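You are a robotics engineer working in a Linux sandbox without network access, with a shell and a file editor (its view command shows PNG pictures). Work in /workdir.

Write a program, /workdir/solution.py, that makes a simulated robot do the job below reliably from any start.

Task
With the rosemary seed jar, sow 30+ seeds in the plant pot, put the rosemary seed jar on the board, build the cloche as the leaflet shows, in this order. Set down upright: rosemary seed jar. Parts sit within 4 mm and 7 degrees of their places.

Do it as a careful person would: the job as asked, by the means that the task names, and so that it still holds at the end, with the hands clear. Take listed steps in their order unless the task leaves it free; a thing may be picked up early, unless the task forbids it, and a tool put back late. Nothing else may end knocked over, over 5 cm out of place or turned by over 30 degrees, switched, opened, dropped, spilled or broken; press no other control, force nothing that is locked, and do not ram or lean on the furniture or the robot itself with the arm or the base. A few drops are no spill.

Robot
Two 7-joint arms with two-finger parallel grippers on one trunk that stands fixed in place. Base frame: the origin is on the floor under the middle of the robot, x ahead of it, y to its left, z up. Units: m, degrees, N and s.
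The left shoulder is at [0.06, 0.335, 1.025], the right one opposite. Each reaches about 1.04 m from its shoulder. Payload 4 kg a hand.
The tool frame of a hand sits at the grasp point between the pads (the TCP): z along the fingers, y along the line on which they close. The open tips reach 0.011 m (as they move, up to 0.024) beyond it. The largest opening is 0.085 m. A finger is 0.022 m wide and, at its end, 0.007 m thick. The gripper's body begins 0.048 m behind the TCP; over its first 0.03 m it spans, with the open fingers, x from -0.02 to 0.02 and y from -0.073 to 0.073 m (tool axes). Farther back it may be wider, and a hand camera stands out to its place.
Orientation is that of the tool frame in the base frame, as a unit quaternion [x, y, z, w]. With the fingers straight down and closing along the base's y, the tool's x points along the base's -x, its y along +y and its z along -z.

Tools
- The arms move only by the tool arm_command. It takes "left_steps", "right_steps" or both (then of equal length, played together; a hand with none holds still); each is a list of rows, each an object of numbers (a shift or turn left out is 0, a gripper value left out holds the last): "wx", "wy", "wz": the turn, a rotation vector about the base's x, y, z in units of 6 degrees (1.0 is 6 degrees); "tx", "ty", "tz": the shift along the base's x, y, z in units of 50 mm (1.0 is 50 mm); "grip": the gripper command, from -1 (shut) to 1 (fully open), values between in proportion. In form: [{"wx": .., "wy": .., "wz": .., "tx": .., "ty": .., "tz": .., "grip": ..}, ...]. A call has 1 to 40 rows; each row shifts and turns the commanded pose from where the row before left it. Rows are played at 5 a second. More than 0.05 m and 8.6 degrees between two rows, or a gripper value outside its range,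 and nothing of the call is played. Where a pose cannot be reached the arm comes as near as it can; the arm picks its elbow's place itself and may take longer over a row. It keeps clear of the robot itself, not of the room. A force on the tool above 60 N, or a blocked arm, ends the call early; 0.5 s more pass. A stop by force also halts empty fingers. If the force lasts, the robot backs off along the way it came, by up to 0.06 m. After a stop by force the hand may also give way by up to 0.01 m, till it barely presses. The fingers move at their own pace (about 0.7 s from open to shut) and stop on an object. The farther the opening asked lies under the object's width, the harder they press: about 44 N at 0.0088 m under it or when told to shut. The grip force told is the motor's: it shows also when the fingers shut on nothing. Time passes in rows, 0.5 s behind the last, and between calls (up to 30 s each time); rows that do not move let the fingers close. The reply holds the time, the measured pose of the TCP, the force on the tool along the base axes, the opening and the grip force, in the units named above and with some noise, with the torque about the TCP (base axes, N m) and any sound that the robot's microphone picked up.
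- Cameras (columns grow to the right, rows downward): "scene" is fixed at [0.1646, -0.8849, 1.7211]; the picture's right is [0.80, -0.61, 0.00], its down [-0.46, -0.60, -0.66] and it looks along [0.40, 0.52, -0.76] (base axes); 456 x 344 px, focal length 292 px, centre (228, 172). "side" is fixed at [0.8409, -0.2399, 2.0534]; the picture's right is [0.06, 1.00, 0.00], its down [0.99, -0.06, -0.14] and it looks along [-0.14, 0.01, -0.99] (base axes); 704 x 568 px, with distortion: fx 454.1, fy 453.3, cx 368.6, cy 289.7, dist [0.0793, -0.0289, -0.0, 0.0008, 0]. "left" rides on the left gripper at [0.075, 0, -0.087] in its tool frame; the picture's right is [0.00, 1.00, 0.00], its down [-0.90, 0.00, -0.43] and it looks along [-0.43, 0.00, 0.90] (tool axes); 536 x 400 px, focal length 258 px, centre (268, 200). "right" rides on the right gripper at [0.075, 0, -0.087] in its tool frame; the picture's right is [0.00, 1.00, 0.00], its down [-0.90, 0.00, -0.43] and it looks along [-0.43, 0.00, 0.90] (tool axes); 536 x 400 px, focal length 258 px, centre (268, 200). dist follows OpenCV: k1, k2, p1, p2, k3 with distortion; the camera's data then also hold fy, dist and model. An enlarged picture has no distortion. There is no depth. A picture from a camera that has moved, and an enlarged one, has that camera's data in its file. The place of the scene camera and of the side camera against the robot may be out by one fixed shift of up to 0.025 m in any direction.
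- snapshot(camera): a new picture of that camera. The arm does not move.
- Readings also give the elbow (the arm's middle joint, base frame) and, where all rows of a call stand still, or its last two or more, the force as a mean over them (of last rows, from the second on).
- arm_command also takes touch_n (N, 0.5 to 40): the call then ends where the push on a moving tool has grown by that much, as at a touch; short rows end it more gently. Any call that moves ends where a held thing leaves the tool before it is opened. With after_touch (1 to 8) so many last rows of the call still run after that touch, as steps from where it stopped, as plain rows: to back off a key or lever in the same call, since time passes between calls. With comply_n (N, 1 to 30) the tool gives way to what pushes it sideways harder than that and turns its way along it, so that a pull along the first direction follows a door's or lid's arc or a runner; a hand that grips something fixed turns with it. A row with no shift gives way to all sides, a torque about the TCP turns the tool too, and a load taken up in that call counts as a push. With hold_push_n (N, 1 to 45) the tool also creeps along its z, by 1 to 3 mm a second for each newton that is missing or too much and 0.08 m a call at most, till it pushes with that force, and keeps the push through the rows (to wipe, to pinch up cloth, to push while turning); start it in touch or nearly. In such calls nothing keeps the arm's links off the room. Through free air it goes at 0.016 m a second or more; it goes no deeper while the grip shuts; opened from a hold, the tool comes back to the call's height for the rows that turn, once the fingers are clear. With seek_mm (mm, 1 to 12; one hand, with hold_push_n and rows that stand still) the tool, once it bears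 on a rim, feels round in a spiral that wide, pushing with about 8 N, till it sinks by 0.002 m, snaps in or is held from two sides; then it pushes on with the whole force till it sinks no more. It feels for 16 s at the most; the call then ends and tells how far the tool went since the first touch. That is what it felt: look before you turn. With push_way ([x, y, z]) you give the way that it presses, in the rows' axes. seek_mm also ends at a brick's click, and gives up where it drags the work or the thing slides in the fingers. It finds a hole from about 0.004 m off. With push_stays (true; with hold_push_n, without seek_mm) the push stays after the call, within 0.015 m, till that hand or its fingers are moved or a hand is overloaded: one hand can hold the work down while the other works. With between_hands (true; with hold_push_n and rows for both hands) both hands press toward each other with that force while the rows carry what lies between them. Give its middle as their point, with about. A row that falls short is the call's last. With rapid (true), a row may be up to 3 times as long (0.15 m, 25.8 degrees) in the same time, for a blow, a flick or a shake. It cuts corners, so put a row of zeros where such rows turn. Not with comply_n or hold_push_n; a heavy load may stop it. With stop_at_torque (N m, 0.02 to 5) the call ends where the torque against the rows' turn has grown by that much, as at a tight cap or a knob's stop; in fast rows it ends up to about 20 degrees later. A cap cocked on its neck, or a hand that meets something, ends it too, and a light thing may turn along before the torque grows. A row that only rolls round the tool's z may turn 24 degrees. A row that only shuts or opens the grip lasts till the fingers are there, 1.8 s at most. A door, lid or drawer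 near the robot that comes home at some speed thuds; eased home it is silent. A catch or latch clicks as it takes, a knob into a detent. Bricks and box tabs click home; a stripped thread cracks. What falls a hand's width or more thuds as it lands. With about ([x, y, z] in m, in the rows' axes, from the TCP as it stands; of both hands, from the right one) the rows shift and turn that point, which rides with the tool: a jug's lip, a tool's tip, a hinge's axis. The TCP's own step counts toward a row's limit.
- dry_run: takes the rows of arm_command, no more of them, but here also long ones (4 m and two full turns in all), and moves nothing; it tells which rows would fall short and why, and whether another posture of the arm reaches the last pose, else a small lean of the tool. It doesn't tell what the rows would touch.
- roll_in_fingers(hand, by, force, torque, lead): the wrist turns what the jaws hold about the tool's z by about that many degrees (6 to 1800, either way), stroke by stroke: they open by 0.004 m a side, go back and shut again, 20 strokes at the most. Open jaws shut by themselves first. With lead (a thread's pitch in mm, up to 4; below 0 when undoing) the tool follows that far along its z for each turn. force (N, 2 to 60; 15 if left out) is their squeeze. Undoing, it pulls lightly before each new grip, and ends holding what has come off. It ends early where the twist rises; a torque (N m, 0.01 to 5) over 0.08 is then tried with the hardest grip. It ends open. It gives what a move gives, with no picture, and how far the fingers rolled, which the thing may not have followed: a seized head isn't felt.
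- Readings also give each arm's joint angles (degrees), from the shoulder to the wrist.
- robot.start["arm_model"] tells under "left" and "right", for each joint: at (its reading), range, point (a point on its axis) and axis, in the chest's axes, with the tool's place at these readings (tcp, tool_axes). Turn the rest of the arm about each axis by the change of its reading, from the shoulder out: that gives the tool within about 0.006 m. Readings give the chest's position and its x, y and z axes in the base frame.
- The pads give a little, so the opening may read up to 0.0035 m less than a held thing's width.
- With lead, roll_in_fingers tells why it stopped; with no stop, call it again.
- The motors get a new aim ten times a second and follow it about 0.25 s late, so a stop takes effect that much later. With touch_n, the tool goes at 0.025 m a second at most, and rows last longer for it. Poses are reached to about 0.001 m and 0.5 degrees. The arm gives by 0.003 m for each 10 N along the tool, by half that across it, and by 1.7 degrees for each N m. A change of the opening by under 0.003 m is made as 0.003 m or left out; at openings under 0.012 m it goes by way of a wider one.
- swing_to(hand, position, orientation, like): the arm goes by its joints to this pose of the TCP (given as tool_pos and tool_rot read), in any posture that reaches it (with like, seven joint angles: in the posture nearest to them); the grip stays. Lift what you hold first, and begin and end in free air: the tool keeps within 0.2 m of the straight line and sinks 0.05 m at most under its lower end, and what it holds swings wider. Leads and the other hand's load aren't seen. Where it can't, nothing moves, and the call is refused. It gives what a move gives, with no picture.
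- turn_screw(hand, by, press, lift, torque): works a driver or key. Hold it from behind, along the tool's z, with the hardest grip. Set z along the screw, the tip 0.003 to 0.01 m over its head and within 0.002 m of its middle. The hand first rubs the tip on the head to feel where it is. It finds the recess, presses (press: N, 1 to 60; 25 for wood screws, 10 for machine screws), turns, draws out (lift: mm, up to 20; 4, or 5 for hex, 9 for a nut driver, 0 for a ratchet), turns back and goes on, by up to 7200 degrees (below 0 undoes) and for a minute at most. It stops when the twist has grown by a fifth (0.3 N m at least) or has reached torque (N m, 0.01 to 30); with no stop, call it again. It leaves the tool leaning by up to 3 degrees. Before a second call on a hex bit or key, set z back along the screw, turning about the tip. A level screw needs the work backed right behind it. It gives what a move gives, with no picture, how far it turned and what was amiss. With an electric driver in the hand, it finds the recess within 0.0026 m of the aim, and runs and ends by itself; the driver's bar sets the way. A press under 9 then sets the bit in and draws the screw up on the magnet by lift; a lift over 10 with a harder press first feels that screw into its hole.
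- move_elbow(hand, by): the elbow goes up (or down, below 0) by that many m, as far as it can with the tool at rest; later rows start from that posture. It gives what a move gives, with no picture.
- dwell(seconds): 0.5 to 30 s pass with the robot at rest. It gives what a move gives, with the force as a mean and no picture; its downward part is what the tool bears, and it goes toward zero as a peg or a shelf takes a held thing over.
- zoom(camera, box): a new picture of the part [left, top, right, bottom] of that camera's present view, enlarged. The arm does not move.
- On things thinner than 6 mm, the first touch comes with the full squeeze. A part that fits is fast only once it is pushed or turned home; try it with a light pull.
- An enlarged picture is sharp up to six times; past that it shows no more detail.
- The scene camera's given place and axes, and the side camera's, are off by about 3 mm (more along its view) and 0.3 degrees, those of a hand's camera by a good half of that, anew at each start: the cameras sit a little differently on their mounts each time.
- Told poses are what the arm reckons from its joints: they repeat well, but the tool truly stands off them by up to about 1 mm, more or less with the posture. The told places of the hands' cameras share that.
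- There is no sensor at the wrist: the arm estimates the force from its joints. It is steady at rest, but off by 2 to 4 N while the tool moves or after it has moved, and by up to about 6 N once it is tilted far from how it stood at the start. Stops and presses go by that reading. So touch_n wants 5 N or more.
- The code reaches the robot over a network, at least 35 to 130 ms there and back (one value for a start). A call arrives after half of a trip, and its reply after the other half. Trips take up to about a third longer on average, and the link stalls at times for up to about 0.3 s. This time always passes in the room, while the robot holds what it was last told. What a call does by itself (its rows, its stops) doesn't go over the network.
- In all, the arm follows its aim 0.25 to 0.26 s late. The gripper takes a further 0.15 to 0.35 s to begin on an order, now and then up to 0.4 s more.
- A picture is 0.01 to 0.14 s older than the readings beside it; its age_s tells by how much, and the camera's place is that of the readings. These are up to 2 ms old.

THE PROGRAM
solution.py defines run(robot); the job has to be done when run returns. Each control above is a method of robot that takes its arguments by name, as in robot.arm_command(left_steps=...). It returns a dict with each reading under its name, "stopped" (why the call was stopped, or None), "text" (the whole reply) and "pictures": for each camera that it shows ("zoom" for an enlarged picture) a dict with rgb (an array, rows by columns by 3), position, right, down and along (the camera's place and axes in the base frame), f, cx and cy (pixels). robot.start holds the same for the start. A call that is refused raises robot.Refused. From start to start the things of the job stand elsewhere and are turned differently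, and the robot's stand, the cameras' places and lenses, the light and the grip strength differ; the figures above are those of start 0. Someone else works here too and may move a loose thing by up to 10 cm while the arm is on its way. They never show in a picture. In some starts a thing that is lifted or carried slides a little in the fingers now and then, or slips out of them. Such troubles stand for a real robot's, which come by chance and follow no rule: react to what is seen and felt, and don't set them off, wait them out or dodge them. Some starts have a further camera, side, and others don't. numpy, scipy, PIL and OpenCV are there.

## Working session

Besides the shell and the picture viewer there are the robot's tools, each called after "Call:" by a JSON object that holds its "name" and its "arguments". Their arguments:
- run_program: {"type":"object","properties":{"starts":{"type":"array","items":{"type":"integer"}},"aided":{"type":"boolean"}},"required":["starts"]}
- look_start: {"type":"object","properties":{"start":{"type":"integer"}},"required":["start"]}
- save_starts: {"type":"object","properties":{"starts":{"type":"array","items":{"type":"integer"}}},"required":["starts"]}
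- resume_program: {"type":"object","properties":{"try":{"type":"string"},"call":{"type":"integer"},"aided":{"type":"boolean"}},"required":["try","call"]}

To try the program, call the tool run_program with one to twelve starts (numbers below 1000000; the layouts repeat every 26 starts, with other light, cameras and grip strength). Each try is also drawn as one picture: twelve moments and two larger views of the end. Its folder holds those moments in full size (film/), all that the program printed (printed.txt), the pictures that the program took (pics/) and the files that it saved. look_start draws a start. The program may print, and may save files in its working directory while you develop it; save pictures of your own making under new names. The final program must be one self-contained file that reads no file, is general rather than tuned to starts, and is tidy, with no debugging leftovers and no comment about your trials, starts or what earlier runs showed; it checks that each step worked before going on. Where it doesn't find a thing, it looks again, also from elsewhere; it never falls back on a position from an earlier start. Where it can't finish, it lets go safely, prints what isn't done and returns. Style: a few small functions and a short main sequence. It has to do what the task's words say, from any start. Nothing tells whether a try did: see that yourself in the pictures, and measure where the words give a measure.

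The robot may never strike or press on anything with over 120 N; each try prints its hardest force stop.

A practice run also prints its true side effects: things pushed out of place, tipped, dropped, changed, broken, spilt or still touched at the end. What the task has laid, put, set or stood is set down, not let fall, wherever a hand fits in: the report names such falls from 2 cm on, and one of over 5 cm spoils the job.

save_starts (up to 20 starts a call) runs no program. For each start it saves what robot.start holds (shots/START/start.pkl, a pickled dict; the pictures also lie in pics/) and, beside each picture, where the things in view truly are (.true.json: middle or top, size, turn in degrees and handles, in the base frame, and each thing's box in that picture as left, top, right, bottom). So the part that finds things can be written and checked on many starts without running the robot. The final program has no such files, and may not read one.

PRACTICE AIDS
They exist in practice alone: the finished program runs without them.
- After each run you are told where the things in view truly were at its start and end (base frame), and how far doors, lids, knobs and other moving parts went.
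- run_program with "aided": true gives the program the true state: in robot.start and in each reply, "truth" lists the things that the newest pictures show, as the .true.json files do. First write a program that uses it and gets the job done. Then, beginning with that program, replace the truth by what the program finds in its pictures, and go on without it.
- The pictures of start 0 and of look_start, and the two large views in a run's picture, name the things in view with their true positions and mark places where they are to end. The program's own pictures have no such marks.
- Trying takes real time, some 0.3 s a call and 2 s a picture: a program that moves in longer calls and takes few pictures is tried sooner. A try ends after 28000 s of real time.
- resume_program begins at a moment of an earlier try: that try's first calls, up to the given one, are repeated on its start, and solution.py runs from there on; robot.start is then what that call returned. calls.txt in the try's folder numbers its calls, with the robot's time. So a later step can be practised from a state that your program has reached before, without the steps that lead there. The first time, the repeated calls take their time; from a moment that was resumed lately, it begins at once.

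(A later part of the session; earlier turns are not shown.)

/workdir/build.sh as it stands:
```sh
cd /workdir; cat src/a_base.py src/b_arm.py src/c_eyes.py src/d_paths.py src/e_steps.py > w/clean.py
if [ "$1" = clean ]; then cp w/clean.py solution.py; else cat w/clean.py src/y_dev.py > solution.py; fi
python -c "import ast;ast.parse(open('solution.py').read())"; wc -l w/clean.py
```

```bash
cd /workdir; cat src/d_paths.py src/e_steps.py
```

```text
# ---------------------------------------------------------------- the bench and the ways over it

class Bench:
    """The arms, and where the foot of each thing was last seen and how it was turned."""

    def __init__(self, robot):
        self.arms = [Arm(robot, 'left'), Arm(robot, 'right')]
        self.at, self.yaw, self.blind = {}, {}, []

    def other(self, arm):
        return self.arms[arm is self.arms[0]]

    def cylinders(self, *left_out):
        """What the arms keep clear of: the things, the robot's trunk and the leaflet's side of the table."""
        rows = [(*p[:2], radius, p[2] + top) for name, p in self.at.items() if name not in left_out
                for radius, top in SHAPES.get(name, [])]
        rows += [(0, 0, 0.05, 2.0)] + [(0.06, y, 0.12, 0.89) for y in (-0.35, -0.12, 0.12, 0.35)]
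        if 'holder' in self.at:
            along, across = heading(self.yaw['holder'] + 90), heading(self.yaw['holder'])
            rows += [(*(self.at['holder'] + u * along + v * across)[:2], 0.012, self.at['holder'][2] + HOLDER_TOP)
                     for u in np.linspace(-0.061, 0.061, 8) for v in (-0.01, 0.01)]
        if 'board' in self.at:
            x, y = self.at['board'][:2]
            rows += [(x + dx, y - dy, 0.05, 1.07) for dx in (-0.06, 0, 0.06) for dy in np.arange(0.356, 0.7, 0.1)]
        return np.array(rows)

    def height_over(self, name, start, end):
        """Lowest height of a thing's foot that clears all that stands between two places."""
        cylinders = self.cylinders(name)
        line = np.linspace(start[:2], end[:2], 40)
        gaps = np.linalg.norm(line[:, None] - cylinders[:, :2], axis=-1).min(0) - cylinders[:, 2]
        height = cylinders[gaps < SHAPES[name][0][0] + 0.02, 3].max(initial=BOARD) + (0.03 if name in RODS else 0.015)
        return max(height, JAR_ALOFT) if name == 'jar' else height

    def outward(self, name):
        """From the dish's middle toward a rod's socket."""
        return heading(self.yaw['dish']) * (1 if name == 'thermometer' else -1)

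    def seat(self, name):
        """Where a part's foot is to end."""
        base, height = SEATS[name]
        return self.at[base] + height * Z + (SOCKET_RADIUS * self.outward(name) if name in RODS else 0)

    def free_spots(self):
        """The places on the board with most room around them."""
        cylinders, yaw = self.cylinders('jar'), self.yaw['board']
        spots = np.array([self.at['board'] + u * heading(yaw) + v * heading(yaw + 90)
                          for u in np.arange(-0.24, 0.245, 0.015) for v in np.arange(-0.06, 0.065, 0.02)])
        room = (np.linalg.norm(spots[:, None, :2] - cylinders[:, :2], axis=-1) - cylinders[:, 2]).min(1)
        return spots[room > 0.75 * room.max()]


def tcp_for(name, foot, rot):
    return foot + GRIPS[name].height * Z - rot.apply(GRIPS[name].reach * Z)


def leaving(pos, rot, back):
    """From a pose back along the fingers, then up."""
    away = pos - back * rot.apply(Z)
    return [(pos, rot), (away, rot), (at_height(away, max(away[2] + 0.01, HIGH)), rot)]


def yaws_for(name, slot=0.0):
    """The fingers are in line with the flat stake's slot; a hand that lies low comes from the robot's side only."""
    if name == 'stake':
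        return [slot % 180 - 90]
    return range(-60, 61, 12) if GRIPS[name].roll else range(-96, 97, 12)


def fetch_leg(bench, name, lean):
    """From high up to a stand-off, on to the grasp, and up with the thing; not from where it was lost from sight."""
    grip, foot, paths = GRIPS[name], bench.at[name], []
    lifted = at_height(foot, bench.height_over(name, foot, bench.seat(name)))
    yaws = yaws_for(name, bench.yaw['holder'])
    failed = [yaw for place, yaw in bench.blind if apart(place, foot) < 0.01]
    for yaw in [yaw for yaw in yaws if all(abs(yaw - other) > 18 for other in failed)] or yaws:
        rot = attitude(yaw, lean, grip.roll)
        paths.append(leaving(tcp_for(name, foot, rot), rot, grip.standoff)[::-1] + [(tcp_for(name, lifted, rot), rot)])
    return Leg(paths, bench.cylinders(name), grip.opening)


def place_leg(bench, name, lean):
    """Across to above the seat, down, and away; the pot must not hide a rod's socket from the camera."""
    grip, paths = GRIPS[name], []
    seats = bench.free_spots() if name == 'jar' else [bench.seat(name)]
    yaws = yaws_for(name, bench.yaw['dish'])
    if name in RODS:
        yaws = [yaw for yaw in yaws if heading(yaw) @ bench.outward(name) < 0.1]
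    for yaw, seat in itertools.product(yaws, seats):
        rot, above = attitude(yaw, lean, grip.roll), at_height(seat, bench.height_over(name, bench.at[name], seat))
        paths.append([(tcp_for(name, above, rot), rot)] + leaving(tcp_for(name, seat, rot), rot, 0.07))
    return Leg(paths, bench.cylinders(name, *['pot'] * (name in RODS)), grip.opening)


def pour_leg(bench):
    """The jar's mouth stays over the pot's middle and sinks while the hand rolls, and back."""
    grip, paths = GRIPS['jar'], []
    mouth = attitude(0, grip.leans[0], 180).inv().apply((0.086 - grip.height) * Z)
    for yaw, way in itertools.product(yaws_for('jar'), (1, -1)):
        path = []
        for roll in np.linspace(0, 160, 11):
            rot = attitude(yaw, np.interp(roll, (0, 90, 160), (grip.leans[0], 76, 93)), 180 + way * roll)
            height = np.interp(roll, (0, 90, 125, 150), (JAR_ALOFT + 0.086 - MAT, 0.175, 0.147, 0.137))
            path.append((bench.at['pot'] + height * Z - rot.apply(mouth), rot))
        paths.append(path + path[-2::-1])
    return Leg(paths, bench.cylinders('jar', 'pot'), 0.04)


def plans_for(bench, name):
    """The legs that take a thing to its seat, for each lean of the hand."""
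    for lean in GRIPS[name].leans:
        pouring = [pour_leg(bench)] if name == 'jar' else []
        yield [fetch_leg(bench, name, lean), *pouring, place_leg(bench, name, lean)]


def pose_plan(bench, pos, rot):
    return [Leg([[(np.array(pos), rot)]], bench.cylinders(), 0.085)]


def rise(arm):
    if arm.pos[2] < HIGH - 0.02:
        arm.move(at_height(arm.pos, HIGH))


def park(bench, arm):
    """Out of the way at its own side, with its camera on the board."""
    spot = (0.32, 0.56 * arm.side, 1.25)
    if np.linalg.norm(arm.pos - spot) > 0.02:
        _, posture, path = best_way(arm, pose_plan(bench, spot, attitude(-50 * arm.side, 58, 180)), swing=True)
        arm.swing(*path[0], posture)


def begin(bench, plans):
    """Swings an arm to the start of the first easy plan, or else of the easiest; the other arm parks."""
    for arm in bench.arms:
        rise(arm)
    options = []
    for rank, legs in enumerate(plans):
        for arm in bench.arms:
            cost, posture, path = best_way(arm, legs, swing=True)
            options.append((cost + 3 * rank, posture, path, arm))
        cost, posture, path, arm = min(options, key=lambda option: option[0])
        if cost < 5:
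            break
    if cost > 200:
        raise Setback('no arm has a clear way')
    park(bench, bench.other(arm))
    arm.swing(*path[0], posture)
    return arm, path


# ---------------------------------------------------------------- finding the things

LOOKOUTS = [(0.45, 0.0), (0.60, 0.0), (0.36, 0.0), (0.50, 0.22), (0.50, -0.22)]
FIRST_HEIGHTS = {'thermometer': BOARD + HOLDER_FLOOR, 'jar': MAT, 'pot': MAT}

# How far from its guess a thing is looked for: level, in height (from near only) and in yaw.
REACHES = {'board': (0.1, 0, 10), 'holder': (0.016, 0.004, 8), 'dish': (0.012, 0, 0), 'thermometer': (0.016, 0, 0),
           'stake': (0.008, 0, 4)}


def locate(bench, arm, name, guess=None, look=None, leeway=1.0):
    """Looks for a thing near a guess, or near where it was last seen, and notes where it is.

    The thermometer may lean, and then its top counts. A pot that has been held may still be a little oval.
    """
    guess = bench.at[name] if guess is None else guess
    level, up, yaw = leeway * np.array(REACHES.get(name, (0.012, 0.005, 0)))
    near = np.linalg.norm(guess - arm.camera.eye) < 0.36
    tilt, squash = 7 * (name == 'thermometer'), 0.03 * (name == 'pot' and name in bench.yaw)
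    pose = arm.camera.measure(look or name, guess, ways(level, up * near, yaw, tilt, ROD_LENGTH, squash),
                              bench.yaw.get(name, 0), squash=squash)
    if pose is None:
        return False
    bench.at[name] = pose[:3] + ROD_LENGTH * at_height(turns(pose).apply(Z), 0)
    if yaw:
        bench.yaw[name] = pose[5]
    if name == 'holder':
        bench.at['stake'] = pose[:3] - ROD_OFFSET * heading(pose[5] + 90) + HOLDER_FLOOR * Z
        bench.at['thermometer'][2] = bench.at['stake'][2]
    return True


def search(bench, arm, view, name):
    """Tries the likeliest places of a wide picture in enlarged ones; the dome's neck must not pass for the jar."""
    look, height = LOOKS[name], bench.at[name][2] if name in bench.at else FIRST_HEIGHTS.get(name, BOARD)
    grid = np.array([(x, y, height, 0, 0, 0, 0) for x in np.arange(0.42, 1.12, 0.004)
                     for y in np.arange(-0.55, 0.65, 0.004)])
    scores = np.concatenate([match(view, look, part, 2) for part in np.array_split(grid, 10)]) @ look.weights
    for _ in range(4):
        best = grid[np.argmax(scores), :3]
        if locate(bench, arm, name, best, 'jar from afar' if name == 'jar' else name, 1.7 if name == 'dish' else 1):
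            return True
        scores[np.linalg.norm(grid[:, :3] - best, axis=1) < 0.03] = -np.inf
    return False


def find_dish(bench, arm, view):
    """Its sockets tell how it is turned; once they may be hidden, they are asked only if it has moved."""
    before = bench.at.get('dish')
    if not search(bench, arm, view, 'dish'):
        return False
    if 'dish' in bench.yaw and apart(before, bench.at['dish']) < 0.008:
        bench.at['dish'] = before
        return True
    pose = arm.camera.measure('sockets', bench.at['dish'], ways(0.004, 0, 180))
    if pose is not None:
        bench.yaw['dish'] = pose[5]
    return pose is not None


def find(bench, arm, view, name):
    """The dish leads to the board, and the thermometer to the holder with the stake."""
    if name == 'dish':
        return find_dish(bench, arm, view)
    if name == 'board':
        if 'dish' not in bench.yaw:
            return False
        bench.yaw.setdefault('board', bench.yaw['dish'])
        return locate(bench, arm, 'board', bench.at['dish'])
    if name == 'stake':
        if 'board' not in bench.yaw or not search(bench, arm, view, 'thermometer'):
            return False
        across = heading(bench.yaw.setdefault('holder', bench.yaw['board']) + 90)
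        return locate(bench, arm, 'holder', bench.at['thermometer'] - ROD_OFFSET * across - HOLDER_FLOOR * Z)
    return search(bench, arm, view, name)


def lookouts(bench, places):
    """Brings an arm to one place above the table after another."""
    for x, y in places:
        with suppress(Setback):
            yield begin(bench, [pose_plan(bench, (x, y, 1.28), attitude(0, 36, 180))])[0]


def survey(bench, names, optional=(), first=0):
    """Finds things, from as many lookouts as it takes."""
    missing = [*optional, *names]
    for arm in lookouts(bench, LOOKOUTS[first:] + LOOKOUTS[:first]):
        view = arm.camera.whole()
        missing = [name for name in missing if not find(bench, arm, view, name)]
        if not missing:
            break
    if set(missing) & set(names):
        raise Trouble('not found standing: ' + ', '.join(missing))


def count_seeds(bench, arm):
    """The number of seeds that show on the soil, by the area of their colour."""
    if not locate(bench, arm, 'pot'):
        return 0
    view, _ = arm.camera.close_up(LOOKS['pot'], np.r_[bench.at['pot'], 0, 0, 0, 0][None])
    pitch = 0.0003
    grid = np.array(list(itertools.product(np.arange(-0.04, 0.04, pitch), repeat=2)))
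    soil = bench.at['pot'] + np.insert(grid[np.linalg.norm(grid, axis=1) < 0.038], 2, 0.078, axis=1)
    redness, grey = (view.sample(layer, view.local(soil)) for layer in ('redness', 'grey'))
    return (redness - np.median(redness) > 10 + 0.3 * np.median(grey)).sum() * pitch ** 2 / SEED_AREA


# ---------------------------------------------------------------- taking and carrying

PLAY = {'jar': ways(0.007, 0.010, tilt=10, pivot=0.06), 'pot': ways(0.007, 0.010, tilt=8, pivot=0.082),
        'stake': ways(0.001, 0, tilt=7, pivot=0.114), 'thermometer': ways(0.001, 0.008, tilt=10, pivot=0.114),
        'dome': ways(0.005, 0.008, tilt=7, pivot=0.18), 'plug': ways(0.006, 0.007)}


def inspect(arm):
    """Measures how the held thing lies in the fingers."""
    name = arm.load.name
    for leeway in (1, 2) if arm.read('width') > GRIPS[name].empty else ():
        pose = arm.camera.measure('held ' + name, arm.foot, leeway * PLAY[name], bearing(arm.rot.apply(Y)),
                                  arm.rot.apply(arm.load.axis), squash=0.06 * (name == 'pot'),
                                  gain=0.15 * (name in RODS))
        if pose is not None:
            return arm.hold(name, pose[:3], turns(pose).apply(Z))
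    raise Setback(f'the {name} has slipped')


def carry(arm, poses, **speed):
    """Moves with a load; where the robot stops for a slip, goes on only if the load is still there."""
    for pose in poses:
        for _ in range(4):
            stopped = arm.move(*pose, **speed)
            if not stopped:
                break
            arm.wait(0.7)
            inspect(arm)
        if stopped:
            raise Setback(stopped)


def pose_for(arm, foot, rot=None, axis=Z):
    """The pose of the TCP, turned as little as can be from rot, that has the load's foot and axis as given."""
    rot = arm.aim[1] if rot is None else rot
    rot = Rot.align_vectors([axis], [rot.apply(arm.load.axis)])[0] * rot
    return foot - rot.apply(arm.load.foot), rot


def lift(arm, height):
    if height > arm.foot[2] + 0.002:
        carry(arm, [pose_for(arm, at_height(arm.foot, height))], step=0.015, turn=3)


def close_in(bench, arm, name, path):
    """Goes to the grasp in short moves, and looks before each that the thing is still there."""
    grip, rot = GRIPS[name], path[0][1]
    landmark, look = ('holder', 'holder from near') if name == 'stake' else (name, name)
    arm.grip(grip.opening)
    if grip.roll and not locate(bench, arm, landmark):
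        raise Setback(f'the {name} is not where it was')
    for share in (1, 0.65, 0.3, 0):
        stopped = arm.move(tcp_for(name, bench.at[name], rot) - share * grip.standoff * rot.apply(Z), rot,
                           step=0.03 if share == 1 else 0.012)
        if stopped or not locate(bench, arm, landmark, look=look, leeway=1 if share == 1 else 0.3):
            arm.shift((share - 1) * grip.standoff * rot.apply(Z), step=0.012)
            bench.blind.append((bench.at[name], bearing(rot.apply(Z))))
            raise Setback(stopped or f'the {name} is not where it was')
    arm.move(tcp_for(name, bench.at[name], rot), step=0.004)


def fetch(bench, name):
    """Takes a thing and lifts it; gives the arm and the lean of its hand."""
    arm, path = begin(bench, plans_for(bench, name))
    close_in(bench, arm, name, path)
    arm.grip(GRIPS[name].squeeze)
    arm.wait(0.8)
    arm.hold(name, bench.at[name], Z)
    arm.taken_as = path[0][1]
    carry(arm, [(arm.aim[0] + (0.04 if name in RODS else 0.018) * Z, arm.aim[1])], step=0.008)
    inspect(arm)
    bench.at[name] = at_height(arm.foot, bench.at[name][2])
    lift(arm, bench.height_over(name, arm.foot, bench.seat(name)))
    return arm, np.degrees(np.arccos(-path[0][1].apply(Z)[2]))


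def cross_over(bench, arm, foot, rot, axis=Z):
    """Carries the load upright to a place, high enough for all that stands between."""
    height = max(foot[2], arm.foot[2], bench.height_over(arm.load.name, arm.foot, foot))
    lift(arm, height)
    carry(arm, [pose_for(arm, at_height(foot, height), rot, axis), pose_for(arm, foot, rot, axis)], step=0.018, turn=3)
    inspect(arm)


def bring_over(bench, arm, lean, aside=0.0, axis=Z):
    """Carries the load to above its seat; gives the seat."""
    name = arm.load.name
    _, _, path = best_way(arm, [place_leg(bench, name, lean)], swing=False)
    above, seat = (pos - tcp_for(name, 0 * Z, rot) for pos, rot in path[:2])
    cross_over(bench, arm, above + aside, path[0][1], axis)
    return seat


def line_up(arm, foot, axis=Z):
    """Sets the load's foot and axis, and takes up what the arm falls short."""
    carry(arm, [pose_for(arm, foot, axis=axis)], step=0.008, turn=2)
    for _ in range(3):
        if apart(arm.foot, foot) > 0.0003:
            arm.shift(foot - arm.foot, step=0.008)
    if apart(arm.foot, foot) > 0.002:
        raise Setback('the arm falls short')


def lower(arm, height, step=0.002, touch=6):
    """Straight down till the load's foot is at that height; tells whether it met something before."""
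    return bool(arm.shift((height - arm.foot[2]) * Z, step=step, touch_n=touch))


def release(bench, arm):
    """Opens and draws away; beside the tapered pot the hand first sinks back to where there is room."""
    name, foot, grip = arm.load.name, arm.foot, GRIPS[arm.load.name]
    arm.grip(grip.opening)
    arm.load, bench.at[name], bench.yaw[name] = None, foot, bearing(arm.rot.apply(Y))
    if name == 'pot':
        arm.move(at_height(arm.pos, foot[2] + grip.height - 0.003), step=0.004)
    arm.shift(arm.rot.apply(-0.08 * Z) if grip.roll else 0.04 * Z, step=0.012)


def insert(arm, hole, mouth, yaw, axis=Z):
    """Sights a hole, lowers the held rod into it and gives its place; a miss tells the height of the rod's tip."""
    name = arm.load.name
    for _ in range(5):
        inspect(arm)
        seen = arm.camera.measure(hole, mouth, ways(0.005, 0, 3 * (name == 'stake')), yaw)
        if seen is None:
            raise Setback(f'the {hole} is not where it was')
        line_up(arm, seen[:3] + 0.02 * Z, axis)
        if not lower(arm, mouth[2] - 0.015) or arm.foot[2] < mouth[2] - 0.008:
            return seen[:3]
        arm.hold(name, at_height(arm.foot, mouth[2]), arm.rot.apply(arm.load.axis))
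        arm.shift(0.022 * Z, step=0.004)
    raise Setback(f'the {name} does not go into the {hole}')


def put_back(bench, arm, home):
    """The load may have slid unseen, so it goes back high and comes down by touch."""
    name = arm.load.name
    height = max(arm.foot[2], bench.height_over(name, arm.foot, home)) + 0.02
    way = [pose_for(arm, at_height(arm.foot, height)), pose_for(arm, at_height(home, height), arm.taken_as),
           pose_for(arm, home + 0.047 * Z, arm.taken_as)]
    for pose in way:
        for _ in range(3):
            if not arm.move(*pose, step=0.015, turn=3):
                break
    if name in RODS:
        with suppress(Setback):
            insert(arm, name + ' hole', home + (HOLDER_TOP - HOLDER_FLOOR) * Z, bench.yaw['holder'])
    if lower(arm, home[2] - 0.003, step=0.003) and name == 'pot':
        arm.hold(name, at_height(arm.foot, home[2]), Z)


def let_go(bench):
    """Puts what a hand may still hold back where it was taken, and lifts the hands."""
    for arm in bench.arms:
        if arm.load:
            name = arm.load.name
            home = bench.at[name]
            if arm.read('width') > GRIPS[name].empty:
                put_back(bench, arm, home)
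            release(bench, arm)
            bench.at[name] = home
        rise(arm)


# ---------------------------------------------------------------- the steps

def pour(bench, arm, lean):
    """Empties the jar over the pot's middle, after a last look at the pot with the jar on its side."""
    _, _, path = best_way(arm, [pour_leg(bench), place_leg(bench, 'jar', lean)], swing=False)
    cross_over(bench, arm, at_height(bench.at['pot'], JAR_ALOFT), path[0][1])
    carry(arm, path[1:6])
    planned = bench.at['pot']
    if not locate(bench, arm, 'pot'):
        carry(arm, path[4::-1])
        raise Setback('the pot is not where it was')
    path = [(pos + bench.at['pot'] - planned, rot) for pos, rot in path]
    carry(arm, path[6:9])
    carry(arm, path[9:12], turn=3)
    arm.wait(1.0)
    carry(arm, path[12:], turn=8)
    inspect(arm)


def watch(bench, arm, name):
    """Asks the parked hand's camera whether a thing that the load hides has been moved."""
    before, watcher = bench.at[name], bench.other(arm)
    seen = locate(bench, watcher, name) or search(bench, watcher, watcher.camera.whole(), name)
    if seen and apart(bench.at[name], before) > 0.01:
        raise Setback(f'the {name} was moved')
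    bench.at[name] = before


def settle(arm, height, step=0.002):
    """Sets the load down, and sees that it stands upright and as low as its seat."""
    lower(arm, height - 0.005, step)
    inspect(arm)
    if arm.foot[2] > height + 0.005 or arm.rot.apply(arm.load.axis)[2] < np.cos(np.radians(5)):
        raise Setback(f'the {arm.load.name} caught on something')


def set_jar(bench, arm, lean):
    pour(bench, arm, lean)
    spot = bring_over(bench, arm, lean)
    line_up(arm, spot + 0.012 * Z)
    inspect(arm)
    line_up(arm, spot + 0.008 * Z)
    settle(arm, spot[2])
    release(bench, arm)


def set_pot(bench, arm, lean):
    seat = bring_over(bench, arm, lean)
    line_up(arm, seat + 0.018 * Z)
    watch(bench, arm, 'dish')
    inspect(arm)
    line_up(arm, seat + 0.014 * Z)
    settle(arm, seat[2], step=0.0015)
    release(bench, arm)


def set_rod(bench, arm, lean):
    """The rod passes the pot's rim a little to the outside, and drops the last bit as the fingers cannot follow.

    Seen from so near, the two sockets also tell best where the dish is.
    """
    name = arm.load.name
    out = bench.outward(name)
    tilt = 0.04 * out * (name == 'thermometer')
    mouth = bring_over(bench, arm, lean, 0.004 * out, Z + tilt) + (SOCKET_TOP - DISH_FLOOR) * Z
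    line_up(arm, mouth + 0.022 * Z + 0.003 * out, Z + tilt)
    socket = insert(arm, name + ' socket', mouth, bench.yaw['dish'], Z + tilt)
    bench.at['dish'] = bench.at['dish'] + (socket - mouth) / (1 + RODS.index(name))
    release(bench, arm)


def set_dome(bench, arm, lean):
    """The dome passes the rods' tops midway between them, as they may lean, and is centred below them.

    Little of the dish shows through the glass, so that look counts by half; after a touch the dome is tried aside.
    """
    out, known = bench.outward('thermometer'), bench.at['dish']
    aside = out * (0.0025 + out @ ((bench.at['stake'] + bench.at['thermometer']) / 2 - known))
    bring_over(bench, arm, lean)
    if not locate(bench, arm, 'dish', look='dish under glass', leeway=0.25):
        raise Setback('the dish is not where it was')
    bench.at['dish'] = (known + bench.at['dish']) / 2
    seat = bench.seat('dome')
    for nudge in (0 * X, X, -X, Y, -Y):
        line_up(arm, seat + aside + 0.0015 * nudge + 0.128 * Z)
        if not lower(arm, seat[2] + 0.03, step=0.005):
            line_up(arm, seat + 0.0025 * nudge + 0.024 * Z)
            lower(arm, seat[2] - 0.006, step=0.003)
            if arm.foot[2] < seat[2] + 0.004:
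                return release(bench, arm)
        arm.shift((seat[2] + 0.13 - arm.foot[2]) * Z, step=0.01)
        inspect(arm)
    raise Setback('the dome does not go down')


def press(arm, top):
    """Pushes down on a place with the shut fingertips."""
    arm.grip(0)
    arm.move(top + 0.014 * Z - arm.aim[1].apply(FINGERTIP), step=0.012)
    arm.shift(-0.034 * Z, step=0.002, touch_n=38)
    arm.shift(0.06 * Z, step=0.012)
    arm.grip(0.085)


def set_plug(bench, arm, lean):
    """The plug is started in its hole from the grip, and then pushed home."""
    bring_over(bench, arm, lean)
    for _ in range(3):
        if not locate(bench, arm, 'dome', look='held dome'):
            raise Setback('the dome is not where it was')
        seat = bench.seat('plug')
        line_up(arm, seat + 0.016 * Z)
        lower(arm, seat[2] - 0.006, touch=14)
        inspect(arm)
        if arm.foot[2] < seat[2] + 0.009:
            release(bench, arm)
            return press(arm, seat + 0.025 * Z)
        arm.shift(0.025 * Z, step=0.004)
        inspect(arm)
    raise Setback('the plug does not go in')


SETTERS = {'jar': set_jar, 'pot': set_pot, 'stake': set_rod, 'thermometer': set_rod, 'dome': set_dome, 'plug': set_plug}


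def sits(bench, arm, name):
    """Whether the thing is seen standing in its place."""
    seat = at_height(bench.at[name], bench.at['board'][2]) if name == 'jar' else bench.seat(name)
    if not locate(bench, arm, name, seat):
        return False
    return apart(bench.at[name], seat) < (0.014 if name in RODS else 0.006) and abs(bench.at[name][2] - seat[2]) < 0.004


def put(bench, name):
    """Takes a thing to its place; after a setback, looks around and starts over."""
    for attempt in range(4):
        try:
            arm, lean = fetch(bench, name)
            SETTERS[name](bench, arm, lean)
            if sits(bench, arm, name) or any(sits(bench, arm, name) for arm in lookouts(bench, LOOKOUTS[:2])):
                return
            print(f'The {name} does not sit in its place.')
        except Setback as setback:
            print(f'Setback: {setback}.')
            let_go(bench)
        survey(bench, [name], optional=['pot' if name == 'jar' else SEATS[name][0]], first=attempt)
    raise Trouble(f'the {name} could not be put in its place')


def sow(bench):
    for _ in range(2):
        put(bench, 'jar')
        if any(count_seeds(bench, arm) >= SEEDS_WANTED for arm in lookouts(bench, LOOKOUTS[1::-1])):
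            return
    raise Trouble('too few seeds show in the pot')


def run(robot):
    bench = Bench(robot)
    to_do = list(GRIPS)
    try:
        survey(bench, ['dish', 'board', 'stake', 'dome', 'plug', 'jar', 'pot'])
        while to_do:
            if to_do[0] == 'jar':
                sow(bench)
            else:
                put(bench, to_do[0])
            to_do.pop(0)
        print('Done: the seeds are sown, the jar is on the board and the cloche is built.')
    except (Trouble, robot.Refused) as trouble:
        print(f'Stopped: {trouble}. Not done: {", ".join(to_do)}.')
    let_go(bench)
```

```bash
cd /workdir; cp -r src w/src_045; sh build.sh clean; grep -n -i -E "truth|open\(|pickle|import os|debug|start[0-9]|trial" solution.py; tail -22 solution.py; cat w/sum.sh
```

```text
1153 w/clean.py
    for _ in range(2):
        put(bench, 'jar')
        if any(count_seeds(bench, arm) >= SEEDS_WANTED for arm in lookouts(bench, LOOKOUTS[1::-1])):
            return
    raise Trouble('too few seeds show in the pot')


def run(robot):
    bench = Bench(robot)
    to_do = list(GRIPS)
    try:
        survey(bench, ['dish', 'board', 'stake', 'dome', 'plug', 'jar', 'pot'])
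        while to_do:
            if to_do[0] == 'jar':
                sow(bench)
            else:
                put(bench, to_do[0])
            to_do.pop(0)
        print('Done: the seeds are sown, the jar is on the board and the cloche is built.')
    except (Trouble, robot.Refused) as trouble:
        print(f'Stopped: {trouble}. Not done: {", ".join(to_do)}.')
    let_go(bench)
for d in /workdir/runs/$1_start*; do echo "== ${d##*_} seeds $(grep count_seeds $d/log.txt | awk '{print $4}' | tr '\n' ' ') $(grep END $d/log.txt | sed 's/.*END //; s/tilt /t/; s/thermometer/th/; s/z -\?0 //; s/\.0//g' | tr '\n' ';' | cut -c1-230)"; done
```

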